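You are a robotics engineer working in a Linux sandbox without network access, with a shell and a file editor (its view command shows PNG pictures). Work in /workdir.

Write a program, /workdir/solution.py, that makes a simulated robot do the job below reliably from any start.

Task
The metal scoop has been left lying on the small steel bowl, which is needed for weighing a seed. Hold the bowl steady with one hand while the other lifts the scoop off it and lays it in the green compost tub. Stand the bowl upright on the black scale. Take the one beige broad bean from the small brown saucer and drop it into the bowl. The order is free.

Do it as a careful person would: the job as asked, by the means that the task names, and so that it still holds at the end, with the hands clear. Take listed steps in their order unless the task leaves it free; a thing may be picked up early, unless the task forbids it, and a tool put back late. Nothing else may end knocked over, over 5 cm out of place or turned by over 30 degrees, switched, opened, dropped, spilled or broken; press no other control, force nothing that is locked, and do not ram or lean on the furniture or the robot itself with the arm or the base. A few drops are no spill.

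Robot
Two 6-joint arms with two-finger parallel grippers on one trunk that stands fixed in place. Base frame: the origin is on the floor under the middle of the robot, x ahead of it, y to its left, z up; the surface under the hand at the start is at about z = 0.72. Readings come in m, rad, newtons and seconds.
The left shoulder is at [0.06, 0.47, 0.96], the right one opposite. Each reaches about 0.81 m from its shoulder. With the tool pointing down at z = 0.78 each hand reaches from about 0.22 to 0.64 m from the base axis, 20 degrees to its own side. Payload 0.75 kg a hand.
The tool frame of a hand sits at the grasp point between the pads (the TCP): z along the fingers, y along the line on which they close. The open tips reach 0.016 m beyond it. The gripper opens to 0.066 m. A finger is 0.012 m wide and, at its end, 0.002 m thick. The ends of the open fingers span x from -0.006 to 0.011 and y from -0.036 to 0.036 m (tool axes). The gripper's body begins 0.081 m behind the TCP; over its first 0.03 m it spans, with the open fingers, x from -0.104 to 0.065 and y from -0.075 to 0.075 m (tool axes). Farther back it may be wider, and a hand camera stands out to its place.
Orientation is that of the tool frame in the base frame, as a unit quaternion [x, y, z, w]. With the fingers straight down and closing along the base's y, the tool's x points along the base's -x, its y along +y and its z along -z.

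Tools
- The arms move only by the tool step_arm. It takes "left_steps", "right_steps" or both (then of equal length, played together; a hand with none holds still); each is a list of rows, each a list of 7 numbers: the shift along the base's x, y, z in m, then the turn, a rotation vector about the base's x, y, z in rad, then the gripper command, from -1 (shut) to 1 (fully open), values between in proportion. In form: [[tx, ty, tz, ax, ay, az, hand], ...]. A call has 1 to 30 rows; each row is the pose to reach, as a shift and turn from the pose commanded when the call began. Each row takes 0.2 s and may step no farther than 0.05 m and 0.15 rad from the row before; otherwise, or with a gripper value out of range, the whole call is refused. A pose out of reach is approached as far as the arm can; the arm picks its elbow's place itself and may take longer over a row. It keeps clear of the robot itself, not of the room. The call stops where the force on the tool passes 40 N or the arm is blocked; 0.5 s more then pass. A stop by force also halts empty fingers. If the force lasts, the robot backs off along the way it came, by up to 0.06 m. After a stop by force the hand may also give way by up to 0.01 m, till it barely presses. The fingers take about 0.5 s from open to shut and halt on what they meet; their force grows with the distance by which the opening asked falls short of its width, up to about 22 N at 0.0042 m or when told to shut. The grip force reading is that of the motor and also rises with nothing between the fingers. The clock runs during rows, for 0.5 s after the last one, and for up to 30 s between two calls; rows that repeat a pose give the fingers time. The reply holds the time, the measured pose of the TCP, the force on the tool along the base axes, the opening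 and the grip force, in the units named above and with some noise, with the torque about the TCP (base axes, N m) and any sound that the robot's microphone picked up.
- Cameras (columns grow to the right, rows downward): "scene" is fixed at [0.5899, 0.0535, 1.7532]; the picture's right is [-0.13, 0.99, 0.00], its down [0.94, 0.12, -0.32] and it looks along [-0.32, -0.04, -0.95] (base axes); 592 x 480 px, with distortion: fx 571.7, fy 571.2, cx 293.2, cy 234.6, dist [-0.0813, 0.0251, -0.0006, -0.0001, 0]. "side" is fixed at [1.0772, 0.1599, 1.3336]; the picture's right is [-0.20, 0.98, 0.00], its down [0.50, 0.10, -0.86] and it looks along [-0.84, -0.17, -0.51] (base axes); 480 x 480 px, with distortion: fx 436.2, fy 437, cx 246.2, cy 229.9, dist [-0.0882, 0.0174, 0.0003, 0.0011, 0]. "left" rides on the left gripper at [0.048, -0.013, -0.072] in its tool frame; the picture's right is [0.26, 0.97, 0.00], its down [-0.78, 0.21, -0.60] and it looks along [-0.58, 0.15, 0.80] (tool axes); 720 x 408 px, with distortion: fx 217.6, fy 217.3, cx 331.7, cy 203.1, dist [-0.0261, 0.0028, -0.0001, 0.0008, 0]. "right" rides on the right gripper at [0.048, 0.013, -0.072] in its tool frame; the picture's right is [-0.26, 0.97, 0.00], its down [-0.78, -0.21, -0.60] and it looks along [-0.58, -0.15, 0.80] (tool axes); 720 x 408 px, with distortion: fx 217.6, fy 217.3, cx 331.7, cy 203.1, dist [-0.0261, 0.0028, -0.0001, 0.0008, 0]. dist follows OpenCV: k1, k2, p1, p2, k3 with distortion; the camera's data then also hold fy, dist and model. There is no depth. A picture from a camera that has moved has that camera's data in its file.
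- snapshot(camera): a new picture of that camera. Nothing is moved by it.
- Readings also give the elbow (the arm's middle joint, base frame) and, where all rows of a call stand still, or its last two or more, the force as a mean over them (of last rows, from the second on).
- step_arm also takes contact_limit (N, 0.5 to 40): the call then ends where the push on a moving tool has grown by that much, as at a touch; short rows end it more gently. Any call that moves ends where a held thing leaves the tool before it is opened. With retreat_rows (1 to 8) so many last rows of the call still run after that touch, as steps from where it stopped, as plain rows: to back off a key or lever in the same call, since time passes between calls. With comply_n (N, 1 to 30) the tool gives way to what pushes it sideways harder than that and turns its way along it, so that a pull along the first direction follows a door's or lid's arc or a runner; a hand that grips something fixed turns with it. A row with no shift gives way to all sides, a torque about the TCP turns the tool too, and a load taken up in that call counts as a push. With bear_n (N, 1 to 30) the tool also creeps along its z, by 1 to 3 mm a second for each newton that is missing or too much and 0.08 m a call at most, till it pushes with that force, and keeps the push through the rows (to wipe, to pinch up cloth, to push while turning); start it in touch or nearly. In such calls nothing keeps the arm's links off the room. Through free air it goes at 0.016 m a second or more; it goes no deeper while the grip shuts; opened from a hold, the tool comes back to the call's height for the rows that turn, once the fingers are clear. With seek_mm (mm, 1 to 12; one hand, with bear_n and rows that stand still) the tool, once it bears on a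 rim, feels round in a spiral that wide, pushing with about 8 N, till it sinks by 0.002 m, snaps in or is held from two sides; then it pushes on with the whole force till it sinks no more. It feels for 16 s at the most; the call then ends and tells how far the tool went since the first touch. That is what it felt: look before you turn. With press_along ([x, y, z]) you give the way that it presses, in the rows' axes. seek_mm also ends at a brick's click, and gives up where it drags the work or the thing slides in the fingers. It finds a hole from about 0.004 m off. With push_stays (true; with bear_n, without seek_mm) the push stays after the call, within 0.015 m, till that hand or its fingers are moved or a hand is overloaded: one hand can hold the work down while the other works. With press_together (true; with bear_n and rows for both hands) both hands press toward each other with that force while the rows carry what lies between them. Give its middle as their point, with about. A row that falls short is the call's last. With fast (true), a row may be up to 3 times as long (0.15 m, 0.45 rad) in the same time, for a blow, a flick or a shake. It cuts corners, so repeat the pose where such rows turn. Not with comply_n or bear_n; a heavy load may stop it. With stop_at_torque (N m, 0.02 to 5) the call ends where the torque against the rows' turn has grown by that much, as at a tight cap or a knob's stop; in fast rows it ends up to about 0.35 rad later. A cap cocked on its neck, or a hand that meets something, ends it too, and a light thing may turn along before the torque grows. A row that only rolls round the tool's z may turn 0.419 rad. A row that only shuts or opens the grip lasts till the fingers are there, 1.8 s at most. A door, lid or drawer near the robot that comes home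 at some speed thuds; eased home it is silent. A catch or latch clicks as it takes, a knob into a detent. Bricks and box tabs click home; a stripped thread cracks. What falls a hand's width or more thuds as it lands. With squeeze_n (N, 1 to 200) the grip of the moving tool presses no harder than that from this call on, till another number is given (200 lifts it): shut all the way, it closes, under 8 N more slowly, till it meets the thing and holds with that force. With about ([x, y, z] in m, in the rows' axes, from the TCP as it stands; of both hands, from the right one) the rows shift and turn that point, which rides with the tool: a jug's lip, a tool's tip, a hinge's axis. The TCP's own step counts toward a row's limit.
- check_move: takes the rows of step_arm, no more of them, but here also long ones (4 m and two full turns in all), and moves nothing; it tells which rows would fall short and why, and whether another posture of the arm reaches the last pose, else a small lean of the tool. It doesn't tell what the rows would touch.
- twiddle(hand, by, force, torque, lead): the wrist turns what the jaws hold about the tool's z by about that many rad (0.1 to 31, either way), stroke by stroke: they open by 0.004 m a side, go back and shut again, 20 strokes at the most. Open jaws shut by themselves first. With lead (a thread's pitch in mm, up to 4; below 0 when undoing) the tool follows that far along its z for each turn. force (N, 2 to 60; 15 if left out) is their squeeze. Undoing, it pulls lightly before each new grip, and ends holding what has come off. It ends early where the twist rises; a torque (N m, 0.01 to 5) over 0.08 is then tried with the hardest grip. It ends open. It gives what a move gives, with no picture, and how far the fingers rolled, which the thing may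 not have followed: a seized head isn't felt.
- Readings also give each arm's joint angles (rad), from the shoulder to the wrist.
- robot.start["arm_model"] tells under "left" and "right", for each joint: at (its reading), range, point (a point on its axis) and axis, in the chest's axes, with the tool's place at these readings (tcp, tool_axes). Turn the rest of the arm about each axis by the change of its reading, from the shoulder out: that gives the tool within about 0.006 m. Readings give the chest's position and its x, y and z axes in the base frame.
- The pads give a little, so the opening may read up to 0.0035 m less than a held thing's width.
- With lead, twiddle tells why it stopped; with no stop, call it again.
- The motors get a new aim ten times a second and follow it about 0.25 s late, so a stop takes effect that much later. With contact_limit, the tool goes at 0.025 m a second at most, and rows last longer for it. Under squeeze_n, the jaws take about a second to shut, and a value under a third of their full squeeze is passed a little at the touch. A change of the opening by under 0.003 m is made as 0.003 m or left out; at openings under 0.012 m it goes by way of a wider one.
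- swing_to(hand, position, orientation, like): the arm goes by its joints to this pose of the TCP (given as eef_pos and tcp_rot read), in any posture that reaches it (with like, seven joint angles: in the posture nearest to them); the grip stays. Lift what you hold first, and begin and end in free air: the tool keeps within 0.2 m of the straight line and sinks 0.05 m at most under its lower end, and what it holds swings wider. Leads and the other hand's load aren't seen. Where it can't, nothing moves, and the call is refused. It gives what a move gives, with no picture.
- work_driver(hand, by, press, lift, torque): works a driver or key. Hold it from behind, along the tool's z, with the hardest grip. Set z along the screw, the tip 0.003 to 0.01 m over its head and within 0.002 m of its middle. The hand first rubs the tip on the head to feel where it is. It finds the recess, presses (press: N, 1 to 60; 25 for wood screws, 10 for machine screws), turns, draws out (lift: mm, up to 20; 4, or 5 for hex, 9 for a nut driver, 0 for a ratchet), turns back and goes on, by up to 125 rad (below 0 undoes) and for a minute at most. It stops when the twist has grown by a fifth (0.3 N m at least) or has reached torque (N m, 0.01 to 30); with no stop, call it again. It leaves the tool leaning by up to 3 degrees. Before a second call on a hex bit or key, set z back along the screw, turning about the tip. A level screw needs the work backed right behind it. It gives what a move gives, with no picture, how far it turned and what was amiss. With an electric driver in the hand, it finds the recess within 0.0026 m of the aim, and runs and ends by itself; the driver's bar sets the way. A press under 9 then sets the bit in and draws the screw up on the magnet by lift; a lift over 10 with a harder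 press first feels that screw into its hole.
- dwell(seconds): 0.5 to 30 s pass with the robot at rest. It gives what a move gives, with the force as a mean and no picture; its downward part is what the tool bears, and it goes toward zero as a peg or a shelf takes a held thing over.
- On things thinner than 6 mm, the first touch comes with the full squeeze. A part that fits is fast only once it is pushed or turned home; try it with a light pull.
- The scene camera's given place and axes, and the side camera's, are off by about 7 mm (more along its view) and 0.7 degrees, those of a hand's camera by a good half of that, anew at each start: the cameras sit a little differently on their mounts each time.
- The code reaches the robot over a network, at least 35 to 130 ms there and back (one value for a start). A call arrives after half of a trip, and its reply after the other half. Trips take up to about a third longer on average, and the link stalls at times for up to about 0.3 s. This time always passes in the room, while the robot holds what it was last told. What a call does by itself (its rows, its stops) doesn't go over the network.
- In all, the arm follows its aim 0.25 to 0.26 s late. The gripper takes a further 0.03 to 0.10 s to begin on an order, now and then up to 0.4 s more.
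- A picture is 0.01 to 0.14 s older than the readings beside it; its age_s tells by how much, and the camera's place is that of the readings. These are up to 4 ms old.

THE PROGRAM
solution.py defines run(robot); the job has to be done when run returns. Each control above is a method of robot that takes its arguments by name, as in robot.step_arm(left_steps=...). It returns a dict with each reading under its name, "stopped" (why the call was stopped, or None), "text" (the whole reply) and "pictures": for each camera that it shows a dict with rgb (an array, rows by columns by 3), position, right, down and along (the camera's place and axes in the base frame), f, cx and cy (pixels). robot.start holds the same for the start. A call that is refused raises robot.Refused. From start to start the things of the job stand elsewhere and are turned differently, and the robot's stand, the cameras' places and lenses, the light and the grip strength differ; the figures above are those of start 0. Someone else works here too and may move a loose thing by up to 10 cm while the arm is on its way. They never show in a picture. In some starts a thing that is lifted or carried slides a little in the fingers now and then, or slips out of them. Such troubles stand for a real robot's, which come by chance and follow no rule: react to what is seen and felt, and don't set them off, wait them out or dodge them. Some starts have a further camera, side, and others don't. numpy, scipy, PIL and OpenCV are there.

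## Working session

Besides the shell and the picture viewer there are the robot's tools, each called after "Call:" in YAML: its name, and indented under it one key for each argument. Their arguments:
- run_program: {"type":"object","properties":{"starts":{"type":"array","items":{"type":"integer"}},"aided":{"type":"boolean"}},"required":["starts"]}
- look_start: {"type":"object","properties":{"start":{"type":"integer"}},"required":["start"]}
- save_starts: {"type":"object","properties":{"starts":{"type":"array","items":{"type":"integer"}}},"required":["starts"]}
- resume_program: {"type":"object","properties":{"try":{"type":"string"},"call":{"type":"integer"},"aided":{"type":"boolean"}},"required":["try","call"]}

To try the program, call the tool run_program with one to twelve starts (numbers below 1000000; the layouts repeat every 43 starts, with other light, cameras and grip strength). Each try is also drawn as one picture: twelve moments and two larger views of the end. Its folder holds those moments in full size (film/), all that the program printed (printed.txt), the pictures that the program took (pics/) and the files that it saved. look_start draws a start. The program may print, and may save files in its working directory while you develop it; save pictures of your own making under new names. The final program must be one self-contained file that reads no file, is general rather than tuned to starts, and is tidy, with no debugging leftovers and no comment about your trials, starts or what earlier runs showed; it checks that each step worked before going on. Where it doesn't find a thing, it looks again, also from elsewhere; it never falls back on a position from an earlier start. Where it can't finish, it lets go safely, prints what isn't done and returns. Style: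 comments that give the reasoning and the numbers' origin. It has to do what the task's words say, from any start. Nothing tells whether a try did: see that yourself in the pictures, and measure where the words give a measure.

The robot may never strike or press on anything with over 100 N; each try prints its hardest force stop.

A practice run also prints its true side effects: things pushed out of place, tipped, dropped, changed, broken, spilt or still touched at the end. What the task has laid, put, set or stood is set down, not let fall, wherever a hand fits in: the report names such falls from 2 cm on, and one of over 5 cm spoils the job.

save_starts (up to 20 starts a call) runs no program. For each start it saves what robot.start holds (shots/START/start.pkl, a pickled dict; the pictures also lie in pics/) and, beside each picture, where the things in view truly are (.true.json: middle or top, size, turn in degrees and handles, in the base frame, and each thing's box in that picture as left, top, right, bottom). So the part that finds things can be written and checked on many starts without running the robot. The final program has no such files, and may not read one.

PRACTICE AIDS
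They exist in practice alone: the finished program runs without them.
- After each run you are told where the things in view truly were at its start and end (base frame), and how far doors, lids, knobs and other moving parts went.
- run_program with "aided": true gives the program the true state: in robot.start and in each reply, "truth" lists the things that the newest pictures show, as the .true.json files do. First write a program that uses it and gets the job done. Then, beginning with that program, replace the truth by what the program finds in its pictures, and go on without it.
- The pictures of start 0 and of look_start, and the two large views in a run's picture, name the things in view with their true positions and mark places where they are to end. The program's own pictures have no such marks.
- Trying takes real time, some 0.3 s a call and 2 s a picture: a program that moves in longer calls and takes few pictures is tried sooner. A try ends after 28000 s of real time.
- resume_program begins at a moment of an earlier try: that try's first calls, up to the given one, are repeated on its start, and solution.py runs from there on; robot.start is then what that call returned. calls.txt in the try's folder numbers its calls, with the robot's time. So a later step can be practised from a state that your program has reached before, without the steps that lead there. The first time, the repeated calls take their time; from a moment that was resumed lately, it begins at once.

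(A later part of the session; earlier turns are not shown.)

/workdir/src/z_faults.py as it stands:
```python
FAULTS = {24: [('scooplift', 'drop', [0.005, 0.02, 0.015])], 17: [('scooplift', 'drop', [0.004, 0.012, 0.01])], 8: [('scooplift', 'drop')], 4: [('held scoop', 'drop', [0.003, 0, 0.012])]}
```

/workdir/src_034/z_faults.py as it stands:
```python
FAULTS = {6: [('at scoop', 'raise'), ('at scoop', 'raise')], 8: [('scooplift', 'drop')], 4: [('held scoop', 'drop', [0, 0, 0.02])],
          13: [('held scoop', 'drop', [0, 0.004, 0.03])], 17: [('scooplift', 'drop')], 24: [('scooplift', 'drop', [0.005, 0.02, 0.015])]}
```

Call:
run_program:
  starts: [4,8,17,24]
  aided: true

```text
start 4: the program ran to its end; ended at 392 s after 239 calls; force stops 0; side effects: none; picture: runs/043_start4/film.png
truly, at the start (base frame, m): weighing dish middle [0.455, -0.05, 0.743], turned -90.0 degrees; compost scoop middle [0.455, -0.06, 0.778], turned -89.0 degrees; compost tub middle [0.358, 0.307, 0.765], turned -178.0 degrees; seed scale pan top [0.443, -0.3, 0.738], turned -90.0 degrees; broad bean seed middle [0.33, -0.15, 0.727], turned -90.0 degrees; bean saucer middle [0.33, -0.15, 0.73], turned -90.0 degrees; seed scale middle [0.425, -0.3, 0.729], turned -90.0 degrees; seed scale tare button middle [0.339, -0.355, 0.739], slid to -0.0 (shut 0.0, open 0.002); comfrey leaves middle [0.671, 0.216, 0.861], turned to 0.0 degrees (shut 0.0, open 75.0); comfrey leaves middle [0.666, 0.261, 0.871], turned to 0.2 degrees (shut 0.0, open 75.0); wire card holder middle [0.687, -0.38, 0.983], turned -90.0 degrees; tansy leaves middle [0.69, -0.018, 0.844], turned to -0.0 degrees (shut 0.0, open 75.0); tansy leaves middle [0.674, -0.07, 0.842], turned to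 0.3 degrees (shut 0.0, open 75.0); comfrey leaves middle [0.657, 0.36, 0.88], turned to 0.6 degrees (shut 0.0, open 75.0); comfrey plant middle [0.672, 0.234, 0.769], turned -93.0 degrees; comfrey leaves middle [0.691, 0.335, 0.872], turned to -0.3 degrees (shut 0.0, open 75.0)
truly, at the end (base frame, m): weighing dish middle [0.447, -0.296, 0.761], turned -126.0 degrees; compost scoop middle [0.354, 0.295, 0.762], turned -153.0 degrees; compost tub middle [0.358, 0.307, 0.765], turned -178.0 degrees; seed scale pan top [0.443, -0.3, 0.738], turned -90.0 degrees; broad bean seed middle [0.447, -0.3, 0.745], turned -74.0 degrees; seed scale tare button middle [0.339, -0.355, 0.739], slid to -0.0 (shut 0.0, open 0.002); seed scale middle [0.425, -0.3, 0.729], turned -90.0 degrees; bean saucer middle [0.326, -0.149, 0.73], turned -90.0 degrees; comfrey leaves middle [0.657, 0.36, 0.88], turned to 0.6 degrees (shut 0.0, open 75.0); wire card holder middle [0.687, -0.38, 0.983], turned -90.0 degrees; comfrey leaves middle [0.666, 0.261, 0.871], turned to 0.2 degrees (shut 0.0, open 75.0); comfrey leaves middle [0.691, 0.335, 0.872], turned to -0.3 degrees (shut 0.0, open 75.0); comfrey leaves middle [0.671, 0.216, 0.861], turned to 0.0 degrees (shut 0.0, open 75.0)
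truly, parts that move: seed scale tare button slides from 0 (shut) to 2 (open) mm: -0 at the start, -0 to -0 on the way, -0 at the end; comfrey leaves turns from 0 (shut) to 75 (open) degrees: 0 at the start, 0 to 0.2 on the way, 0 at the end; tansy leaves turns from 0 (shut) to 75 (open) degrees: -0 at the start, -0 to 0.3 on the way, -0 at the end; comfrey leaves turns from 0 (shut) to 75 (open) degrees: 0.6 at the start, -0.3 to 0.6 on the way, -0.3 at the end; tansy leaves turns from 0 (shut) to 75 (open) degrees: 0.1 at the start, 0 to 0.1 on the way, 0 at the end; tagetes leaves turns from 0 (shut) to 75 (open) degrees: 0.1 at the start, 0.1 to 0.1 on the way, 0.1 at the end; comfrey leaves turns from 0 (shut) to 75 (open) degrees: 0 at the start, 0 to 0.6 on the way, 0.6 at the end; tansy leaves turns from 0 (shut) to 75 (open) degrees: 0.3 at the start, 0.3 to 0.3 on the way, 0.3 at the end
FAULT ('held scoop', 'drop', [0.003, 0, 0.012])
move_scoop: injected slip
Done.

start 8: the program ran to its end; ended at 376 s after 235 calls; force stops 0; side effects: none; picture: runs/043_start8/film.png
truly, at the start (base frame, m): weighing dish middle [0.405, -0.05, 0.743], turned -90.0 degrees; compost scoop middle [0.405, -0.059, 0.778], turned -89.0 degrees; compost tub middle [0.338, 0.245, 0.765], turned -27.0 degrees; seed scale pan top [0.393, -0.3, 0.738], turned -90.0 degrees; broad bean seed middle [0.28, -0.15, 0.727], turned -90.0 degrees; wire card holder middle [0.637, -0.38, 0.983], turned -90.0 degrees; seed scale middle [0.375, -0.3, 0.729], turned -90.0 degrees; tansy leaves middle [0.665, -0.191, 0.844], turned to 0.1 degrees (shut 0.0, open 75.0); comfrey leaves middle [0.621, 0.216, 0.861], turned to 0.0 degrees (shut 0.0, open 75.0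); comfrey leaves middle [0.616, 0.261, 0.871], turned to 0.2 degrees (shut 0.0, open 75.0); tansy leaves middle [0.625, -0.07, 0.842], turned to 0.3 degrees (shut 0.0, open 75.0); tansy leaves middle [0.666, -0.138, 0.831], turned to 0.0 degrees (shut 0.0, open 75.0); seed scale tare button middle [0.289, -0.355, 0.739], slid to -0.0 (shut 0.0, open 0.002); bean saucer middle [0.28, -0.15, 0.73], turned -90.0 degrees; tansy leaves middle [0.64, -0.017, 0.844], turned to -0.0 degrees (shut 0.0, open 75.0); tansy plant middle [0.668, -0.169, 0.766], turned -86.0 degrees
truly, at the end (base frame, m): weighing dish middle [0.402, -0.297, 0.761], turned -131.0 degrees; compost scoop middle [0.337, 0.24, 0.763], turned -58.0 degrees; compost tub middle [0.338, 0.245, 0.765], turned -27.0 degrees; seed scale pan top [0.393, -0.3, 0.738], turned -90.0 degrees; broad bean seed middle [0.403, -0.304, 0.745], turned -87.0 degrees; seed scale tare button middle [0.289, -0.355, 0.739], slid to -0.0 (shut 0.0, open 0.002); seed scale middle [0.375, -0.3, 0.729], turned -90.0 degrees; comfrey leaves middle [0.607, 0.36, 0.88], turned to 0.6 degrees (shut 0.0, open 75.0); wire card holder middle [0.637, -0.38, 0.983], turned -90.0 degrees; bean saucer middle [0.281, -0.15, 0.73], turned -90.0 degrees; comfrey leaves middle [0.616, 0.261, 0.871], turned to 0.2 degrees (shut 0.0, open 75.0); comfrey leaves middle [0.641, 0.336, 0.872], turned to -0.3 degrees (shut 0.0, open 75.0); comfrey leaves middle [0.621, 0.216, 0.861], turned to 0.0 degrees (shut 0.0, open 75.0); tagetes leaves middle [0.669, -0.489, 0.882], turned to 0.1 degrees (shut 0.0, open 75.0); comfrey plant middle [0.63, 0.352, 0.769], turned -87.0 degrees
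truly, parts that move: tansy leaves turns from 0 (shut) to 75 (open) degrees: 0.1 at the start, 0 to 0.1 on the way, 0 at the end; comfrey leaves turns from 0 (shut) to 75 (open) degrees: 0 at the start, 0 to 0.2 on the way, 0 at the end; tansy leaves turns from 0 (shut) to 75 (open) degrees: 0.3 at the start, -0 to 0.3 on the way, 0.3 at the end; seed scale tare button slides from 0 (shut) to 2 (open) mm: -0 at the start, -0 to -0 on the way, -0 at the end; tansy leaves turns from 0 (shut) to 75 (open) degrees: 0.4 at the start, 0.4 to 0.4 on the way, 0.4 at the end; tagetes leaves turns from 0 (shut) to 75 (open) degrees: 0.1 at the start, 0.1 to 0.1 on the way, 0.1 at the end; comfrey leaves turns from 0 (shut) to 75 (open) degrees: 0.6 at the start, -0.3 to 0.6 on the way, -0.3 at the end; tansy leaves turns from 0 (shut) to 75 (open) degrees: 0.3 at the start, 0.3 to 0.3 on the way, 0.3 at the end
FAULT ('scooplift', 'drop')
move_scoop: injected slip
Done.

start 17: the program ran to its end; ended at 370 s after 233 calls; force stops 0; side effects: none; picture: runs/043_start17/film.png
truly, at the start (base frame, m): weighing dish middle [0.455, 0.05, 0.743], turned -90.0 degrees; compost scoop middle [0.455, 0.041, 0.778], turned -89.0 degrees; compost tub middle [0.347, 0.379, 0.765], turned -101.0 degrees; seed scale pan top [0.443, -0.2, 0.738], turned -90.0 degrees; broad bean seed middle [0.33, -0.05, 0.727], turned -90.0 degrees; bean saucer middle [0.33, -0.05, 0.73], turned -90.0 degrees; seed scale tare button middle [0.339, -0.255, 0.739], slid to -0.0 (shut 0.0, open 0.002); seed scale middle [0.425, -0.2, 0.729], turned -90.0 degrees; comfrey leaves middle [0.671, 0.316, 0.861], turned to 0.0 degrees (shut 0.0, open 75.0); comfrey leaves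 middle [0.666, 0.361, 0.871], turned to 0.2 degrees (shut 0.0, open 75.0); tansy leaves middle [0.69, 0.083, 0.844], turned to -0.0 degrees (shut 0.0, open 75.0); tansy leaves middle [0.675, 0.03, 0.842], turned to 0.3 degrees (shut 0.0, open 75.0); comfrey leaves middle [0.657, 0.46, 0.88], turned to 0.6 degrees (shut 0.0, open 75.0); comfrey plant middle [0.672, 0.334, 0.769], turned -93.0 degrees; comfrey leaves middle [0.691, 0.436, 0.872], turned to -0.3 degrees (shut 0.0, open 75.0); tansy plant middle [0.688, 0.058, 0.766], turned -93.0 degrees
truly, at the end (base frame, m): weighing dish middle [0.46, -0.198, 0.761], turned -120.0 degrees; compost scoop middle [0.34, 0.384, 0.761], turned -136.0 degrees; compost tub middle [0.347, 0.379, 0.765], turned -101.0 degrees; seed scale pan top [0.443, -0.2, 0.738], turned -90.0 degrees; broad bean seed middle [0.454, -0.205, 0.745], turned -90.0 degrees; seed scale tare button middle [0.339, -0.255, 0.739], slid to -0.0 (shut 0.0, open 0.002); seed scale middle [0.425, -0.2, 0.729], turned -90.0 degrees; comfrey leaves middle [0.666, 0.361, 0.871], turned to 0.2 degrees (shut 0.0, open 75.0); comfrey leaves middle [0.657, 0.46, 0.88], turned to 0.6 degrees (shut 0.0, open 75.0); wire card holder middle [0.687, -0.28, 0.983], turned -90.0 degrees; comfrey leaves middle [0.671, 0.316, 0.861], turned to 0.0 degrees (shut 0.0, open 75.0); comfrey leaves middle [0.691, 0.436, 0.872], turned to -0.3 degrees (shut 0.0, open 75.0); bean saucer middle [0.336, -0.048, 0.73], turned -89.0 degrees
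truly, parts that move: seed scale tare button slides from 0 (shut) to 2 (open) mm: -0 at the start, -0 to -0 on the way, -0 at the end; comfrey leaves turns from 0 (shut) to 75 (open) degrees: 0 at the start, 0 to 0.2 on the way, 0 at the end; tansy leaves turns from 0 (shut) to 75 (open) degrees: -0 at the start, -0 to 0.3 on the way, -0 at the end; comfrey leaves turns from 0 (shut) to 75 (open) degrees: 0.6 at the start, -0.3 to 0.6 on the way, -0.3 at the end; tansy leaves turns from 0 (shut) to 75 (open) degrees: 0.3 at the start, 0.3 to 0.3 on the way, 0.3 at the end; tansy leaves turns from 0 (shut) to 75 (open) degrees: 0.1 at the start, 0 to 0.1 on the way, 0 at the end; tagetes leaves turns from 0 (shut) to 75 (open) degrees: 0.1 at the start, 0.1 to 0.1 on the way, 0.1 at the end; comfrey leaves turns from 0 (shut) to 75 (open) degrees: 0 at the start, 0 to 0.2 on the way, 0.2 at the end
FAULT ('scooplift', 'drop', [0.004, 0.012, 0.01])
move_scoop: injected slip
Done.

start 24: the program ran to its end; ended at 380 s after 231 calls; force stops 0; side effects: none; picture: runs/043_start24/film.png
truly, at the start (base frame, m): weighing dish middle [0.455, 0.0, 0.743], turned -90.0 degrees; compost scoop middle [0.455, -0.009, 0.778], turned -89.0 degrees; compost tub middle [0.4, 0.359, 0.765], turned 101.0 degrees; seed scale pan top [0.443, -0.25, 0.738], turned -90.0 degrees; broad bean seed middle [0.33, -0.1, 0.727], turned -90.0 degrees; bean saucer middle [0.33, -0.1, 0.73], turned -90.0 degrees; seed scale tare button middle [0.339, -0.305, 0.739], slid to -0.0 (shut 0.0, open 0.002); seed scale middle [0.425, -0.25, 0.729], turned -90.0 degrees; comfrey leaves middle [0.671, 0.266, 0.861], turned to 0.0 degrees (shut 0.0, open 75.0);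 comfrey leaves middle [0.666, 0.311, 0.871], turned to 0.2 degrees (shut 0.0, open 75.0); tansy leaves middle [0.69, 0.032, 0.844], turned to -0.0 degrees (shut 0.0, open 75.0); tansy leaves middle [0.675, -0.02, 0.842], turned to 0.3 degrees (shut 0.0, open 75.0); wire card holder middle [0.687, -0.33, 0.983], turned -90.0 degrees; comfrey plant middle [0.672, 0.284, 0.769], turned -93.0 degrees; comfrey leaves middle [0.657, 0.41, 0.88], turned to 0.6 degrees (shut 0.0, open 75.0); tansy leaves middle [0.715, -0.141, 0.844], turned to 0.1 degrees (shut 0.0, open 75.0)
truly, at the end (base frame, m): weighing dish middle [0.448, -0.247, 0.761], turned -135.0 degrees; compost scoop middle [0.388, 0.355, 0.762], turned -111.0 degrees; compost tub middle [0.4, 0.359, 0.765], turned 101.0 degrees; seed scale pan top [0.443, -0.25, 0.738], turned -90.0 degrees; broad bean seed middle [0.442, -0.256, 0.745], turned -72.0 degrees; seed scale tare button middle [0.339, -0.305, 0.739], slid to -0.0 (shut 0.0, open 0.002); seed scale middle [0.425, -0.25, 0.729], turned -90.0 degrees; comfrey leaves middle [0.657, 0.41, 0.88], turned to 0.6 degrees (shut 0.0, open 75.0); bean saucer middle [0.336, -0.099, 0.73], turned -90.0 degrees; wire card holder middle [0.687, -0.33, 0.983], turned -90.0 degrees; comfrey leaves middle [0.666, 0.311, 0.871], turned to 0.2 degrees (shut 0.0, open 75.0); comfrey leaves middle [0.671, 0.266, 0.861], turned to 0.0 degrees (shut 0.0, open 75.0); comfrey leaves middle [0.691, 0.385, 0.872], turned to -0.3 degrees (shut 0.0, open 75.0)
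truly, parts that move: seed scale tare button slides from 0 (shut) to 2 (open) mm: -0 at the start, -0 to -0 on the way, -0 at the end; comfrey leaves turns from 0 (shut) to 75 (open) degrees: 0 at the start, 0 to 0.2 on the way, 0 at the end; tansy leaves turns from 0 (shut) to 75 (open) degrees: -0 at the start, -0 to 0.3 on the way, -0 at the end; comfrey leaves turns from 0 (shut) to 75 (open) degrees: 0.6 at the start, -0.3 to 0.6 on the way, -0.3 at the end; tansy leaves turns from 0 (shut) to 75 (open) degrees: 0.1 at the start, 0 to 0.1 on the way, 0 at the end; tagetes leaves turns from 0 (shut) to 75 (open) degrees: 0.1 at the start, 0.1 to 0.1 on the way, 0.1 at the end; comfrey leaves turns from 0 (shut) to 75 (open) degrees: 0 at the start, 0 to 0.6 on the way, 0.6 at the end; tansy leaves turns from 0 (shut) to 75 (open) degrees: 0.3 at the start, 0.3 to 0.3 on the way, 0.3 at the end
FAULT ('scooplift', 'drop', [0.005, 0.02, 0.015])
move_scoop: injected slip
Done.
```

```bash
cd /workdir && echo "FAULTS = {}" > src/z_faults.py && for s in 4 8 17 24; do echo == $s; sed -n '/FAULT/,/scooplift left/p' runs/043_start$s/out.txt | grep -E "STACK|miss \[[0-9]{3}|held scoop" -A0 | grep -v '^--' | cut -c1-110 | head -16; done; python dev/strip.py && cp final.py solution.py && md5sum solution.py && diff final_036.py final.py
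```

```text
== 4
FAULT ('held scoop', 'drop', [0.003, 0, 0.012])
     ROLLED_STACK [448.  -33.3 725.1] yaw 86 tip [3.6 1.5] q 0.48 s 0.91 off [11.  -4.3  5.1] trueyaw -92.0
   miss [457.6 347.5 369.5]
     STACK [432.9 -32.3 721.6] yaw 80 tip [2.8 0.2] q 0.51 s 0.76 off [-4.1 -3.3  1.6] trueyaw -92.0
   miss [447.3 379.4 415.3]
     STACK [431.8 -31.3 718.6] yaw 80 tip [ 2.9 -1.4] q 0.52 s 0.67 off [-5.2 -2.3 -1.4] trueyaw -92.0
   miss [426.1 420.5 400.6]
     STACK [433.2 -31.3 718.8] yaw 80 tip [ 3.5 -1.2] q 0.50 s 0.61 off [-3.8 -2.3 -1.2] trueyaw -92.0
   miss [431.7 372.8 398.6]
     STACK [433.4 -31.3 719.1] yaw 80 tip [ 3.6 -1.2] q 0.51 s 0.62 off [-3.6 -2.3 -0.9] trueyaw -92.0
   miss [527.8 414.1 518.5]
     STACK [433.5 -30.9 724.2] yaw 79 tip [-2.2 -2.2] q 0.59 s 0.76 off [-1.5 -0.9  4.2] trueyaw -93.0
   miss [476.8 369.7 449.2]
     STACK [418.3  -7.  724.5] yaw 78 tip [-2.4 -3. ] q 0.60 s 0.57 off [-0.7  0.   4.5] trueyaw -92.0
   miss [390.  322.1 370.2]
     STACK [419.1  -5.6 724.2] yaw 78 tip [-3.5 -3.1] q 0.51 s 0.40 off [0.1 1.4 4.2] trueyaw -92.0
== 8
     ROLLED_STACK [417.  -51.8 718.5] yaw 87 tip [-1.4 -1. ] q 0.48 s 0.93 off [12.  -2.8 -1.5] trueyaw -89.0
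   miss [440.5 380.1 416.1]
     STACK [403.6 -39.8 717.9] yaw 84 tip [-2.1 -2.5] q 0.50 s 0.81 off [-1.4  9.2 -2.1] trueyaw -89.0
   miss [439.5 402.1 397.2]
     STACK [403.  -38.9 715.9] yaw 84 tip [-2.  -2.7] q 0.52 s 0.62 off [-2.  10.1 -4.1] trueyaw -89.0
   miss [439.8 403.6 401.7]
     STACK [402.9 -39.9 716.8] yaw 85 tip [-1.5 -2. ] q 0.53 s 0.61 off [-2.1  9.1 -3.2] trueyaw -89.0
   miss [489.5 371.1 489.5]
     STACK [402.6 -43.1 714.4] yaw 86 tip [ 1.6 -2.9] q 0.57 s 0.70 off [-1.4  3.9 -5.6] trueyaw -88.0
   miss [420.8 381.5 420.8]
     STACK [402.9 -43.8 715. ] yaw 85 tip [ 0.7 -3.4] q 0.55 s 0.47 off [-1.1  3.2 -5. ] trueyaw -88.0
   miss [360.2 353.6 360.2]
     STACK [403.7 -43.3 717. ] yaw 85 tip [ 0.7 -2.7] q 0.48 s 0.31 off [-0.3  3.7 -3. ] trueyaw -88.0
 [36] held scoop left shift [-5.1  5.3 11.5] cq 0.71
== 17
     ROLLED_STACK [445.8  56.  721.5] yaw 94 tip [-0.   1.2] q 0.44 s 0.77 off [-7.2  6.   1.5] trueyaw -89.0
   miss [440.3 397.3 400.8]
     STACK [453.3  51.3 717.3] yaw 78 tip [-0.5  2.1] q 0.49 s 0.76 off [ 0.3  1.3 -2.7] trueyaw -89.0
   miss [432.1 388.3 407.2]
     STACK [453.5  50.3 718.5] yaw 77 tip [-0.8  2.7] q 0.50 s 0.65 off [ 0.5  0.3 -1.5] trueyaw -89.0
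   miss [420.9 407.9 370.6]
     STACK [452.4  49.  720. ] yaw 78 tip [0.4 2.9] q 0.49 s 0.62 off [-0.6 -1.   0. ] trueyaw -89.0
   miss [410.6 374.  414.8]
     STACK [443.6  49.1 720.1] yaw 82 tip [-2.6 -3.3] q 0.46 s 0.75 off [-8.4 -6.9  0.1] trueyaw -84.0
   miss [378.9 265.4 359.2]
     STACK [444.6  50.9 718.9] yaw 82 tip [-3.9 -3.9] q 0.44 s 0.56 off [-7.4 -5.1 -1.1] trueyaw -84.0
   miss [348.5 299.3 328.2]
     STACK [444.4  49.5 719.5] yaw 81 tip [-4.4 -4.9] q 0.42 s 0.41 off [-7.6 -6.5 -0.5] trueyaw -84.0
 [34] held scoop left shift [-0.2  3.5  4. ] cq 0.65
== 24
     ROLLED_STACK [442.1  13.5 715.4] yaw 77 tip [-2.4 -2.1] q 0.37 s 0.89 off [-11.9  12.5  -4.6] trueyaw -89
   miss [472.4 377.4 390.5]
     STACK [452.1  10.6 714.7] yaw 91 tip [-2.9 -2.2] q 0.51 s 0.84 off [-1.9  9.6 -5.3] trueyaw -89.0
   miss [429.6 345.3 391.4]
     STACK [452.4   8.1 714.8] yaw 91 tip [-2.8 -3. ] q 0.48 s 0.69 off [-1.6  7.1 -5.2] trueyaw -89.0
   miss [403.1 361.1 397.4]
     STACK [454.4   7.  715.6] yaw 92 tip [-3.1 -1.7] q 0.46 s 0.63 off [ 0.4  6.  -4.4] trueyaw -89.0
   miss [408.5 387.3 363.5]
     STACK [453.5   6.6 715.9] yaw 91 tip [-2.2 -2.5] q 0.47 s 0.63 off [-0.5  5.6 -4.1] trueyaw -89.0
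   miss [537.1 394.8 537.1]
     STACK [463.5  20.9 724.8] yaw 93 tip [ 0.4 -2. ] q 0.59 s 0.86 off [10.5 18.9  4.8] trueyaw -88.0
   miss [456.2 369.9 456.2]
     STACK [465.3  20.6 722.3] yaw 94 tip [-0.2 -2.3] q 0.55 s 0.61 off [12.3 18.6  2.3] trueyaw -88.0
   miss [377.5 361.6 377.5]
     STACK [465.6  21.1 722.6] yaw 93 tip [-0.4 -2.8] q 0.47 s 0.44 off [12.6 19.1  2.6] trueyaw -88.0
 [35] held scoop left shift [ 2.  -0.3  1.8] cq 0.62
unused ['__matmul__']
long [] 1639 lines
67c007d4bdb074e54eb07410e253cb17  solution.py
390a391,392
> # A jolt may roll it over along the rim, till it rests as far to its right.
> ROLLED = Place([-0.011, -0.007, 0.059], about_z(-8) @ ON_BOWL.R @ turn(np.radians([25.4, 0, 0])))
395c397
< STACK = Stack(ON_BOWL)
---
> STACK, ROLLED_STACK = Stack(ON_BOWL), Stack(ROLLED)
1052,1053c1054,1055
<     def follow(self, hand, shape, slack):
<         """Look at a thing again; it has to lie within `slack` of where it was. Returns the view.
---
>     def track_stack(self, view, slack):
>         """The place of the bowl with the scoop. Notes if the scoop has rolled over.
1055c1057
<         A bowl that is held stays put, so it is not sought farther off: seen from low down,
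---
>         A bowl that is held stays put, so it is sought within `slack` only: seen from low down,
1057a1060,1067
>         fits = {stack: view.track(stack, self.places[STACK.name], slack if self.right.load else MOVED)
>                 for stack in {self.stack, STACK, ROLLED_STACK}}
>         # The wrong lie scores 0.05 to 0.1 less than the true one, and a score wavers by up to 0.02.
>         self.stack = max(fits, key=lambda stack: fits[stack].score + 0.02 * (stack is self.stack))
>         return fits[self.stack]
> 
>     def follow(self, hand, shape, slack):
>         """Look at a thing again; it has to lie within `slack` of where it was. Returns the view."""
1059c1069
<         found = view.track(shape, last, slack if shape is self.stack and self.right.load else MOVED)
---
>         found = self.track_stack(view, slack) if shape is STACK else view.track(shape, last)
1097c1107
<             outward = near_side(bowl) if shape is self.stack else heading(side)
---
>             outward = near_side(bowl) if shape is STACK else heading(side)
1132c1142
<         self.follow(hand, self.stack, 0.07)     # the two hands' readings differ by up to 5 cm
---
>         self.follow(hand, STACK, 0.07)      # the two hands' readings differ by up to 5 cm
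1142c1152
<         pose = self.close_in(hand, lambda: self.wall_grasp(slope), lambda slack: self.follow(hand, self.stack, slack),
---
>         pose = self.close_in(hand, lambda: self.wall_grasp(slope), lambda slack: self.follow(hand, STACK, slack),
1340,1342c1350,1353
<         rough = view.find(STACK, last, 0.12)
<         # Lying as at first it fits with a quality of 0.48 or more.
<         found = (STACK, rough) if rough.quality > 0.47 else self.fit_askew(view, rough)
---
>         fits = {stack: view.find(stack, last, 0.12) for stack in (STACK, ROLLED_STACK)}
>         stack, rough = max(fits.items(), key=lambda item: item[1].score)
>         # In one of its two rests it fits with a quality of 0.48 to 0.56, and askew with 0.5 at most.
>         found = (rough.quality < 0.51 and self.fit_askew(view, rough)) or (rough.quality > 0.47 and (stack, rough))
1364c1375
<                 self.hold_bowl(self.stack)
---
>                 self.hold_bowl(STACK)
1595,1596c1606,1607
<         """Try a step up to five times. Returns whether it worked."""
<         for count in range(5):
---
>         """Try a step up to six times. Returns whether it worked."""
>         for count in range(6):
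```

Call:
run_program:
  starts: [9077,9081,9082,9083,9084,9085,9120]

```text
start 9077: the program ran to its end; ended at 260 s after 149 calls; force stops 0; side effects: none; picture: runs/044_start9077/film.png
truly, at the start (base frame, m): weighing dish middle [0.455, -0.05, 0.743], turned -90.0 degrees; compost scoop middle [0.455, -0.06, 0.778], turned -89.0 degrees; compost tub middle [0.358, 0.307, 0.765], turned -178.0 degrees; seed scale pan top [0.443, -0.3, 0.738], turned -90.0 degrees; broad bean seed middle [0.33, -0.15, 0.727], turned -90.0 degrees; bean saucer middle [0.33, -0.15, 0.73], turned -90.0 degrees; seed scale middle [0.425, -0.3, 0.729], turned -90.0 degrees; seed scale tare button middle [0.339, -0.355, 0.739], slid to -0.0 (shut 0.0, open 0.002); tansy leaves middle [0.674, -0.07, 0.842], turned to 0.3 degrees (shut 0.0, open 75.0); tansy leaves middle [0.715, -0.191, 0.844], turned to 0.1 degrees (shut 0.0, open 75.0); tansy leaves middle [0.716, -0.139, 0.831], turned to 0.0 degrees (shut 0.0, open 75.0); tansy leaves middle [0.69, -0.018, 0.844], turned to -0.0 degrees (shut 0.0, open 75.0); comfrey leaves middle [0.671, 0.216, 0.861], turned to 0.0 degrees (shut 0.0, open 75.0); wire card holder middle [0.687, -0.38, 0.983], turned -90.0 degrees; comfrey leaves middle [0.666, 0.261, 0.871], turned to 0.2 degrees (shut 0.0, open 75.0); tansy plant middle [0.718, -0.169, 0.766], turned -86.0 degrees
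truly, at the end (base frame, m): weighing dish middle [0.449, -0.295, 0.761], turned -134.0 degrees; compost scoop middle [0.362, 0.286, 0.762], turned -156.0 degrees; compost tub middle [0.358, 0.307, 0.765], turned -178.0 degrees; seed scale pan top [0.443, -0.3, 0.738], turned -90.0 degrees; broad bean seed middle [0.45, -0.302, 0.745], turned -82.0 degrees; seed scale tare button middle [0.339, -0.355, 0.739], slid to -0.0 (shut 0.0, open 0.002); seed scale middle [0.425, -0.3, 0.729], turned -90.0 degrees; bean saucer middle [0.329, -0.15, 0.73], turned -90.0 degrees; comfrey leaves middle [0.657, 0.36, 0.88], turned to 0.6 degrees (shut 0.0, open 75.0); wire card holder middle [0.687, -0.38, 0.983], turned -90.0 degrees; comfrey leaves middle [0.666, 0.261, 0.871], turned to 0.2 degrees (shut 0.0, open 75.0); comfrey leaves middle [0.691, 0.335, 0.872], turned to -0.3 degrees (shut 0.0, open 75.0); comfrey leaves middle [0.671, 0.216, 0.861], turned to 0.0 degrees (shut 0.0, open 75.0)
truly, parts that move: seed scale tare button slides from 0 (shut) to 2 (open) mm: -0 at the start, -0 to -0 on the way, -0 at the end; tansy leaves turns from 0 (shut) to 75 (open) degrees: 0.3 at the start, -0 to 0.3 on the way, -0 at the end; tansy leaves turns from 0 (shut) to 75 (open) degrees: 0.1 at the start, 0 to 0.1 on the way, 0 at the end; comfrey leaves turns from 0 (shut) to 75 (open) degrees: 0 at the start, 0 to 0.2 on the way, 0 at the end; comfrey leaves turns from 0 (shut) to 75 (open) degrees: 0.6 at the start, 0 to 0.6 on the way, 0.6 at the end; comfrey leaves turns from 0 (shut) to 75 (open) degrees: 0.6 at the start, -0.3 to 0.6 on the way, -0.3 at the end; tagetes leaves turns from 0 (shut) to 75 (open) degrees: 0.1 at the start, 0.1 to 0.1 on the way, 0.1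 at the end; tansy leaves turns from 0 (shut) to 75 (open) degrees: 0.3 at the start, 0.3 to 0.3 on the way, 0.3 at the end
Done.

start 9081: the program ran to its end; ended at 259 s after 148 calls; force stops 0; side effects: none; picture: runs/044_start9081/film.png
truly, at the start (base frame, m): weighing dish middle [0.405, -0.05, 0.743], turned -90.0 degrees; compost scoop middle [0.405, -0.059, 0.778], turned -89.0 degrees; compost tub middle [0.338, 0.245, 0.765], turned -27.0 degrees; seed scale pan top [0.393, -0.3, 0.738], turned -90.0 degrees; broad bean seed middle [0.28, -0.15, 0.727], turned -90.0 degrees; seed scale middle [0.375, -0.3, 0.729], turned -90.0 degrees; seed scale tare button middle [0.289, -0.355, 0.739], slid to -0.0 (shut 0.0, open 0.002); bean saucer middle [0.28, -0.15, 0.73], turned -90.0 degrees; wire card holder middle [0.637, -0.38, 0.983], turned -90.0 degrees; tansy leaves middle [0.665, -0.191, 0.844], turned to 0.1 degrees (shut 0.0, open 75.0); comfrey leaves middle [0.621, 0.216, 0.861], turned to 0.0 degrees (shut 0.0, open 75.0); tansy leaves middle [0.625, -0.07, 0.842], turned to 0.3 degrees (shut 0.0, open 75.0); comfrey leaves middle [0.616, 0.261, 0.871], turned to 0.2 degrees (shut 0.0, open 75.0); tansy leaves middle [0.666, -0.138, 0.831], turned to 0.0 degrees (shut 0.0, open 75.0); tansy leaves middle [0.64, -0.017, 0.844], turned to -0.0 degrees (shut 0.0, open 75.0); tansy plant middle [0.668, -0.169, 0.766], turned -86.0 degrees
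truly, at the end (base frame, m): weighing dish middle [0.399, -0.298, 0.761], turned -140.0 degrees; compost scoop middle [0.347, 0.239, 0.761], turned -59.0 degrees; compost tub middle [0.338, 0.245, 0.765], turned -27.0 degrees; seed scale pan top [0.393, -0.3, 0.738], turned -90.0 degrees; broad bean seed middle [0.401, -0.302, 0.745], turned -86.0 degrees; seed scale tare button middle [0.289, -0.355, 0.739], slid to -0.0 (shut 0.0, open 0.002); seed scale middle [0.375, -0.3, 0.729], turned -90.0 degrees; comfrey leaves middle [0.607, 0.36, 0.88], turned to 0.6 degrees (shut 0.0, open 75.0); wire card holder middle [0.637, -0.38, 0.983], turned -90.0 degrees; bean saucer middle [0.279, -0.149, 0.73], turned -90.0 degrees; comfrey leaves middle [0.616, 0.261, 0.871], turned to 0.2 degrees (shut 0.0, open 75.0); comfrey leaves middle [0.641, 0.336, 0.872], turned to -0.3 degrees (shut 0.0, open 75.0); comfrey leaves middle [0.621, 0.216, 0.861], turned to 0.0 degrees (shut 0.0, open 75.0); tagetes leaves middle [0.669, -0.489, 0.882], turned to 0.1 degrees (shut 0.0, open 75.0); comfrey plant middle [0.63, 0.352, 0.769], turned -87.0 degrees
truly, parts that move: seed scale tare button slides from 0 (shut) to 2 (open) mm: -0 at the start, -0 to -0 on the way, -0 at the end; tansy leaves turns from 0 (shut) to 75 (open) degrees: 0.1 at the start, 0 to 0.1 on the way, 0 at the end; comfrey leaves turns from 0 (shut) to 75 (open) degrees: 0 at the start, 0 to 0.2 on the way, 0 at the end; tansy leaves turns from 0 (shut) to 75 (open) degrees: 0.3 at the start, -0 to 0.3 on the way, 0.3 at the end; comfrey leaves turns from 0 (shut) to 75 (open) degrees: 0.6 at the start, -0.3 to 0.6 on the way, -0.3 at the end; tagetes leaves turns from 0 (shut) to 75 (open) degrees: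 0.1 at the start, 0.1 to 0.1 on the way, 0.1 at the end; tansy leaves turns from 0 (shut) to 75 (open) degrees: 0.3 at the start, 0.3 to 0.3 on the way, 0.3 at the end; comfrey leaves turns from 0 (shut) to 75 (open) degrees: 0.6 at the start, 0 to 0.6 on the way, 0.6 at the end
Done.

start 9082: the program ran to its end; ended at 253 s after 149 calls; force stops 0; side effects: none; picture: runs/044_start9082/film.png
truly, at the start (base frame, m): weighing dish middle [0.405, -0.05, 0.743], turned -90.0 degrees; compost scoop middle [0.405, -0.06, 0.778], turned -89.0 degrees; compost tub middle [0.358, 0.253, 0.765], turned -74.0 degrees; seed scale pan top [0.393, -0.3, 0.738], turned -90.0 degrees; broad bean seed middle [0.28, -0.15, 0.727], turned -90.0 degrees; seed scale middle [0.375, -0.3, 0.729], turned -90.0 degrees; bean saucer middle [0.28, -0.15, 0.73], turned -90.0 degrees; seed scale tare button middle [0.289, -0.355, 0.739], slid to -0.0 (shut 0.0, open 0.002); tansy leaves middle [0.624, -0.07, 0.842], turned to 0.3 degrees (shut 0.0, open 75.0); tansy leaves middle [0.665, -0.191, 0.844], turned to 0.1 degrees (shut 0.0, open 75.0); tansy leaves middle [0.666, -0.139, 0.831], turned to 0.0 degrees (shut 0.0, open 75.0); wire card holder middle [0.637, -0.38, 0.983], turned -90.0 degrees; tansy leaves middle [0.64, -0.018, 0.844], turned to -0.0 degrees (shut 0.0, open 75.0); comfrey leaves middle [0.621, 0.216, 0.861], turned to 0.0 degrees (shut 0.0, open 75.0); comfrey leaves middle [0.616, 0.261, 0.871], turned to 0.2 degrees (shut 0.0, open 75.0); tansy plant middle [0.668, -0.169, 0.766], turned -86.0 degrees
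truly, at the end (base frame, m): weighing dish middle [0.403, -0.297, 0.761], turned -136.0 degrees; compost scoop middle [0.359, 0.216, 0.762], turned -113.0 degrees; compost tub middle [0.357, 0.242, 0.765], turned -73.0 degrees; seed scale pan top [0.393, -0.3, 0.738], turned -90.0 degrees; broad bean seed middle [0.397, -0.301, 0.745], turned -78.0 degrees; seed scale tare button middle [0.289, -0.355, 0.739], slid to -0.0 (shut 0.0, open 0.002); seed scale middle [0.375, -0.3, 0.729], turned -90.0 degrees; wire card holder middle [0.637, -0.38, 0.983], turned -90.0 degrees; comfrey leaves middle [0.607, 0.36, 0.88], turned to 0.6 degrees (shut 0.0, open 75.0); bean saucer middle [0.279, -0.15, 0.73], turned -90.0 degrees; comfrey leaves middle [0.616, 0.261, 0.871], turned to 0.2 degrees (shut 0.0, open 75.0); comfrey leaves middle [0.641, 0.335, 0.872], turned to -0.3 degrees (shut 0.0, open 75.0); comfrey leaves middle [0.621, 0.216, 0.861], turned to 0.0 degrees (shut 0.0, open 75.0); tagetes leaves middle [0.669, -0.489, 0.882], turned to 0.1 degrees (shut 0.0, open 75.0); comfrey plant middle [0.63, 0.352, 0.769], turned -87.0 degrees
truly, parts that move: seed scale tare button slides from 0 (shut) to 2 (open) mm: -0 at the start, -0 to -0 on the way, -0 at the end; tansy leaves turns from 0 (shut) to 75 (open) degrees: 0.3 at the start, -0 to 0.3 on the way, -0 at the end; tansy leaves turns from 0 (shut) to 75 (open) degrees: 0.1 at the start, 0 to 0.1 on the way, 0 at the end; comfrey leaves turns from 0 (shut) to 75 (open) degrees: 0 at the start, 0 to 0.2 on the way, 0 at the end; comfrey leaves turns from 0 (shut) to 75 (open) degrees: 0.6 at the start, 0 to 0.6 on the way, 0.6 at the end; comfrey leaves turns from 0 (shut) to 75 (open) degrees: 0.6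 at the start, -0.3 to 0.6 on the way, -0.3 at the end; tagetes leaves turns from 0 (shut) to 75 (open) degrees: 0.1 at the start, 0.1 to 0.1 on the way, 0.1 at the end; tansy leaves turns from 0 (shut) to 75 (open) degrees: 0.3 at the start, 0.3 to 0.3 on the way, 0.3 at the end
Done.

start 9083: the program ran to its end; ended at 264 s after 157 calls; force stops 0; side effects: none; picture: runs/044_start9083/film.png
truly, at the start (base frame, m): weighing dish middle [0.455, -0.05, 0.743], turned -90.0 degrees; compost scoop middle [0.455, -0.059, 0.778], turned -89.0 degrees; compost tub middle [0.336, 0.315, 0.765], turned -96.0 degrees; seed scale pan top [0.443, -0.3, 0.738], turned -90.0 degrees; broad bean seed middle [0.33, -0.15, 0.727], turned -90.0 degrees; bean saucer middle [0.33, -0.15, 0.73], turned -90.0 degrees; seed scale middle [0.425, -0.3, 0.729], turned -90.0 degrees; seed scale tare button middle [0.339, -0.355, 0.739], slid to -0.0 (shut 0.0, open 0.002); tansy leaves middle [0.674, -0.07, 0.842], turned to 0.3 degrees (shut 0.0, open 75.0); wire card holder middle [0.687, -0.38, 0.983], turned -90.0 degrees; tansy leaves middle [0.715, -0.191, 0.844], turned to 0.1 degrees (shut 0.0, open 75.0); comfrey leaves middle [0.671, 0.216, 0.861], turned to 0.0 degrees (shut 0.0, open 75.0); comfrey leaves middle [0.666, 0.261, 0.871], turned to 0.2 degrees (shut 0.0, open 75.0); tansy leaves middle [0.716, -0.139, 0.831], turned to 0.0 degrees (shut 0.0, open 75.0); tansy leaves middle [0.69, -0.018, 0.844], turned to -0.0 degrees (shut 0.0, open 75.0); comfrey leaves middle [0.657, 0.36, 0.88], turned to 0.6 degrees (shut 0.0, open 75.0)
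truly, at the end (base frame, m): weighing dish middle [0.453, -0.299, 0.761], turned -137.0 degrees; compost scoop middle [0.336, 0.314, 0.763], turned -125.0 degrees; compost tub middle [0.336, 0.315, 0.765], turned -96.0 degrees; seed scale pan top [0.443, -0.3, 0.738], turned -90.0 degrees; broad bean seed middle [0.45, -0.301, 0.745], turned -100.0 degrees; seed scale tare button middle [0.339, -0.355, 0.739], slid to -0.0 (shut 0.0, open 0.002); seed scale middle [0.425, -0.3, 0.729], turned -90.0 degrees; bean saucer middle [0.337, -0.148, 0.73], turned -90.0 degrees; comfrey leaves middle [0.657, 0.36, 0.88], turned to 0.6 degrees (shut 0.0, open 75.0); wire card holder middle [0.687, -0.38, 0.983], turned -90.0 degrees; comfrey leaves middle [0.666, 0.261, 0.871], turned to 0.2 degrees (shut 0.0, open 75.0); comfrey leaves middle [0.691, 0.335, 0.872], turned to -0.3 degrees (shut 0.0, open 75.0); comfrey leaves middle [0.671, 0.216, 0.861], turned to 0.0 degrees (shut 0.0, open 75.0)
truly, parts that move: seed scale tare button slides from 0 (shut) to 2 (open) mm: -0 at the start, -0 to -0 on the way, -0 at the end; tansy leaves turns from 0 (shut) to 75 (open) degrees: 0.3 at the start, -0 to 0.3 on the way, -0 at the end; tansy leaves turns from 0 (shut) to 75 (open) degrees: 0.1 at the start, 0 to 0.1 on the way, 0 at the end; comfrey leaves turns from 0 (shut) to 75 (open) degrees: 0 at the start, 0 to 0.2 on the way, 0 at the end; comfrey leaves turns from 0 (shut) to 75 (open) degrees: 0.6 at the start, -0.3 to 0.6 on the way, -0.3 at the end; tagetes leaves turns from 0 (shut) to 75 (open) degrees: 0.1 at the start, 0.1 to 0.1 on the way, 0.1 at the end; comfrey leaves turns from 0 (shut) to 75 (open) degrees: 0.6 at the start, 0 to 0.6 on the way, 0.6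 at the end; tansy leaves turns from 0 (shut) to 75 (open) degrees: 0.3 at the start, 0.3 to 0.3 on the way, 0.3 at the end
Done.

start 9084: the program ran to its end; ended at 254 s after 148 calls; force stops 0; side effects: none; picture: runs/044_start9084/film.png
truly, at the start (base frame, m): weighing dish middle [0.405, 0.0, 0.743], turned -90.0 degrees; compost scoop middle [0.405, -0.01, 0.778], turned -89.0 degrees; compost tub middle [0.327, 0.401, 0.765], turned 101.0 degrees; seed scale pan top [0.393, -0.25, 0.738], turned -90.0 degrees; broad bean seed middle [0.28, -0.1, 0.727], turned -90.0 degrees; bean saucer middle [0.28, -0.1, 0.73], turned -90.0 degrees; seed scale middle [0.375, -0.25, 0.729], turned -90.0 degrees; seed scale tare button middle [0.289, -0.305, 0.739], slid to -0.0 (shut 0.0, open 0.002); tansy leaves middle [0.625, -0.02, 0.842], turned to 0.3 degrees (shut 0.0, open 75.0); comfrey leaves middle [0.621, 0.266, 0.861], turned to 0.0 degrees (shut 0.0, open 75.0); comfrey leaves middle [0.616, 0.311, 0.871], turned to 0.2 degrees (shut 0.0, open 75.0); tansy leaves middle [0.665, -0.141, 0.844], turned to 0.1 degrees (shut 0.0, open 75.0); tansy leaves middle [0.666, -0.089, 0.831], turned to 0.0 degrees (shut 0.0, open 75.0); tansy leaves middle [0.64, 0.032, 0.844], turned to -0.0 degrees (shut 0.0, open 75.0); wire card holder middle [0.637, -0.33, 0.983], turned -90.0 degrees; tansy plant middle [0.638, 0.007, 0.766], turned -93.0 degrees
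truly, at the end (base frame, m): weighing dish middle [0.397, -0.252, 0.761], turned -137.0 degrees; compost scoop middle [0.316, 0.394, 0.761], turned -107.0 degrees; compost tub middle [0.327, 0.401, 0.765], turned 101.0 degrees; seed scale pan top [0.393, -0.25, 0.738], turned -90.0 degrees; broad bean seed middle [0.397, -0.255, 0.745], turned -97.0 degrees; seed scale tare button middle [0.289, -0.305, 0.739], slid to -0.0 (shut 0.0, open 0.002); seed scale middle [0.375, -0.25, 0.729], turned -90.0 degrees; comfrey leaves middle [0.607, 0.41, 0.88], turned to 0.6 degrees (shut 0.0, open 75.0); wire card holder middle [0.637, -0.33, 0.983], turned -90.0 degrees; comfrey leaves middle [0.616, 0.311, 0.871], turned to 0.2 degrees (shut 0.0, open 75.0); comfrey leaves middle [0.621, 0.266, 0.861], turned to 0.0 degrees (shut 0.0, open 75.0); comfrey leaves middle [0.641, 0.385, 0.872], turned to -0.3 degrees (shut 0.0, open 75.0); bean saucer middle [0.284, -0.099, 0.73], turned -90.0 degrees; tagetes leaves middle [0.669, -0.439, 0.882], turned to 0.1 degrees (shut 0.0, open 75.0); comfrey plant middle [0.622, 0.284, 0.769], turned -93.0 degrees; comfrey plant middle [0.63, 0.402, 0.769], turned -87.0 degrees
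truly, parts that move: seed scale tare button slides from 0 (shut) to 2 (open) mm: -0 at the start, -0 to -0 on the way, -0 at the end; tansy leaves turns from 0 (shut) to 75 (open) degrees: 0.3 at the start, -0 to 0.3 on the way, 0.3 at the end; comfrey leaves turns from 0 (shut) to 75 (open) degrees: 0 at the start, 0 to 0.2 on the way, 0 at the end; tansy leaves turns from 0 (shut) to 75 (open) degrees: 0.1 at the start, 0 to 0.1 on the way, 0 at the end; comfrey leaves turns from 0 (shut) to 75 (open) degrees: 0.6 at the start, -0.3 to 0.6 on the way, -0.3 at the end; tagetes leaves turns from 0 (shut) to 75 (open) degrees: 0.1 at the start, 0.1 to 0.1 on the way, 0.1 at the end; tansy leaves turns from 0 (shut) to 75 (open) degrees: 0.1 at the start, 0.1 to 0.3 on the way, 0.3 at the end; tansy leaves turns from 0 (shut) to 75 (open) degrees: 0.3 at the start, 0.3 to 0.3 on the way, 0.3 at the end
Done.

start 9085: the program ran to its end; ended at 279 s after 166 calls; force stops 0; side effects: none; picture: runs/044_start9085/film.png
truly, at the start (base frame, m): weighing dish middle [0.355, 0.0, 0.743], turned -90.0 degrees; compost scoop middle [0.355, -0.01, 0.778], turned -89.0 degrees; compost tub middle [0.313, 0.313, 0.765], turned 85.0 degrees; seed scale pan top [0.343, -0.25, 0.738], turned -90.0 degrees; broad bean seed middle [0.23, -0.1, 0.727], turned -90.0 degrees; seed scale middle [0.325, -0.25, 0.729], turned -90.0 degrees; wire card holder middle [0.587, -0.33, 0.983], turned -90.0 degrees; tansy leaves middle [0.615, -0.141, 0.844], turned to 0.1 degrees (shut 0.0, open 75.0); seed scale tare button middle [0.239, -0.305, 0.739], slid to -0.0 (shut 0.0, open 0.002); bean saucer middle [0.23, -0.1, 0.73], turned -90.0 degrees;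 tansy leaves middle [0.575, -0.02, 0.842], turned to 0.3 degrees (shut 0.0, open 75.0); tansy leaves middle [0.616, -0.088, 0.831], turned to 0.0 degrees (shut 0.0, open 75.0); comfrey leaves middle [0.571, 0.266, 0.861], turned to 0.0 degrees (shut 0.0, open 75.0); tansy leaves middle [0.59, 0.032, 0.844], turned to -0.0 degrees (shut 0.0, open 75.0); comfrey leaves middle [0.566, 0.311, 0.871], turned to 0.2 degrees (shut 0.0, open 75.0); tansy plant middle [0.618, -0.119, 0.766], turned -86.0 degrees
truly, at the end (base frame, m): weighing dish middle [0.35, -0.25, 0.761], turned -140.0 degrees; compost scoop middle [0.299, 0.301, 0.762], turned -130.0 degrees; compost tub middle [0.313, 0.313, 0.765], turned 85.0 degrees; seed scale pan top [0.343, -0.25, 0.738], turned -90.0 degrees; broad bean seed middle [0.347, -0.253, 0.745], turned -93.0 degrees; wire card holder middle [0.587, -0.33, 0.983], turned -90.0 degrees; comfrey leaves middle [0.557, 0.41, 0.88], turned to 0.6 degrees (shut 0.0, open 75.0); seed scale tare button middle [0.239, -0.305, 0.739], slid to -0.0 (shut 0.0, open 0.002); comfrey leaves middle [0.566, 0.311, 0.871], turned to 0.2 degrees (shut 0.0, open 75.0); seed scale middle [0.325, -0.25, 0.729], turned -90.0 degrees; comfrey leaves middle [0.571, 0.266, 0.861], turned to 0.0 degrees (shut 0.0, open 75.0); comfrey leaves middle [0.591, 0.385, 0.872], turned to -0.3 degrees (shut 0.0, open 75.0); tagetes leaves middle [0.619, -0.439, 0.882], turned to 0.1 degrees (shut 0.0, open 75.0); comfrey plant middle [0.572, 0.284, 0.769], turned -93.0 degrees; tagetes leaves middle [0.614, -0.536, 0.88], turned to -0.0 degrees (shut 0.0, open 75.0); comfrey plant middle [0.58, 0.402, 0.769], turned -87.0 degrees
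truly, parts that move: tansy leaves turns from 0 (shut) to 75 (open) degrees: 0.1 at the start, 0 to 0.1 on the way, 0 at the end; seed scale tare button slides from 0 (shut) to 2 (open) mm: -0 at the start, -0 to -0 on the way, -0 at the end; tansy leaves turns from 0 (shut) to 75 (open) degrees: 0.3 at the start, -0 to 0.3 on the way, 0.3 at the end; comfrey leaves turns from 0 (shut) to 75 (open) degrees: 0 at the start, 0 to 0.2 on the way, 0 at the end; comfrey leaves turns from 0 (shut) to 75 (open) degrees: 0.6 at the start, -0.3 to 0.6 on the way, -0.3 at the end; tagetes leaves turns from 0 (shut) to 75 (open) degrees: 0.1 at the start, 0.1 to 0.1 on the way, 0.1 at the end; tagetes leaves turns from 0 (shut) to 75 (open) degrees: -0 at the start, -0 to -0 on the way, -0 at the end; tansy leaves turns from 0 (shut) to 75 (open) degrees: 0.1 at the start, 0.1 to 0.3 on the way, 0.1 at the end
Done.

start 9120: the program ran to its end; ended at 249 s after 142 calls; force stops 0; side effects: none; picture: runs/044_start9120/film.png
truly, at the start (base frame, m): weighing dish middle [0.455, -0.05, 0.743], turned -90.0 degrees; compost scoop middle [0.455, -0.059, 0.778], turned -89.0 degrees; compost tub middle [0.358, 0.307, 0.765], turned -178.0 degrees; seed scale pan top [0.443, -0.3, 0.738], turned -90.0 degrees; broad bean seed middle [0.33, -0.15, 0.727], turned -90.0 degrees; bean saucer middle [0.33, -0.15, 0.73], turned -90.0 degrees; seed scale middle [0.425, -0.3, 0.729], turned -90.0 degrees; seed scale tare button middle [0.339, -0.355, 0.739], slid to -0.0 (shut 0.0, open 0.002); wire card holder middle [0.687, -0.38, 0.983], turned -90.0 degrees; comfrey leaves middle [0.671, 0.216, 0.861], turned to 0.0 degrees (shut 0.0, open 75.0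); tansy leaves middle [0.674, -0.07, 0.842], turned to 0.3 degrees (shut 0.0, open 75.0); comfrey leaves middle [0.666, 0.261, 0.871], turned to 0.2 degrees (shut 0.0, open 75.0); tansy leaves middle [0.715, -0.191, 0.844], turned to 0.1 degrees (shut 0.0, open 75.0); tansy leaves middle [0.69, -0.018, 0.844], turned to -0.0 degrees (shut 0.0, open 75.0); tansy leaves middle [0.716, -0.139, 0.831], turned to 0.0 degrees (shut 0.0, open 75.0); comfrey leaves middle [0.657, 0.36, 0.88], turned to 0.6 degrees (shut 0.0, open 75.0)
truly, at the end (base frame, m): weighing dish middle [0.446, -0.297, 0.761], turned -134.0 degrees; compost scoop middle [0.365, 0.296, 0.762], turned -152.0 degrees; compost tub middle [0.358, 0.307, 0.765], turned -178.0 degrees; seed scale pan top [0.443, -0.3, 0.738], turned -90.0 degrees; broad bean seed middle [0.447, -0.308, 0.745], turned -118.0 degrees; seed scale tare button middle [0.339, -0.355, 0.739], slid to -0.0 (shut 0.0, open 0.002); seed scale middle [0.425, -0.3, 0.729], turned -90.0 degrees; bean saucer middle [0.334, -0.149, 0.73], turned -90.0 degrees; comfrey leaves middle [0.657, 0.36, 0.88], turned to 0.6 degrees (shut 0.0, open 75.0); wire card holder middle [0.687, -0.38, 0.983], turned -90.0 degrees; comfrey leaves middle [0.666, 0.261, 0.871], turned to 0.2 degrees (shut 0.0, open 75.0); comfrey leaves middle [0.691, 0.335, 0.872], turned to -0.3 degrees (shut 0.0, open 75.0); comfrey leaves middle [0.671, 0.216, 0.861], turned to 0.0 degrees (shut 0.0, open 75.0)
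truly, parts that move: seed scale tare button slides from 0 (shut) to 2 (open) mm: -0 at the start, -0 to -0 on the way, -0 at the end; comfrey leaves turns from 0 (shut) to 75 (open) degrees: 0 at the start, 0 to 0.2 on the way, 0 at the end; tansy leaves turns from 0 (shut) to 75 (open) degrees: 0.3 at the start, -0 to 0.3 on the way, -0 at the end; tansy leaves turns from 0 (shut) to 75 (open) degrees: 0.1 at the start, 0 to 0.1 on the way, 0 at the end; comfrey leaves turns from 0 (shut) to 75 (open) degrees: 0.6 at the start, -0.3 to 0.6 on the way, -0.3 at the end; tagetes leaves turns from 0 (shut) to 75 (open) degrees: 0.1 at the start, 0.1 to 0.1 on the way, 0.1 at the end; comfrey leaves turns from 0 (shut) to 75 (open) degrees: 0 at the start, 0 to 0.6 on the way, 0.6 at the end; tansy leaves turns from 0 (shut) to 75 (open) degrees: 0.3 at the start, 0.3 to 0.3 on the way, 0.3 at the end
Done.
```

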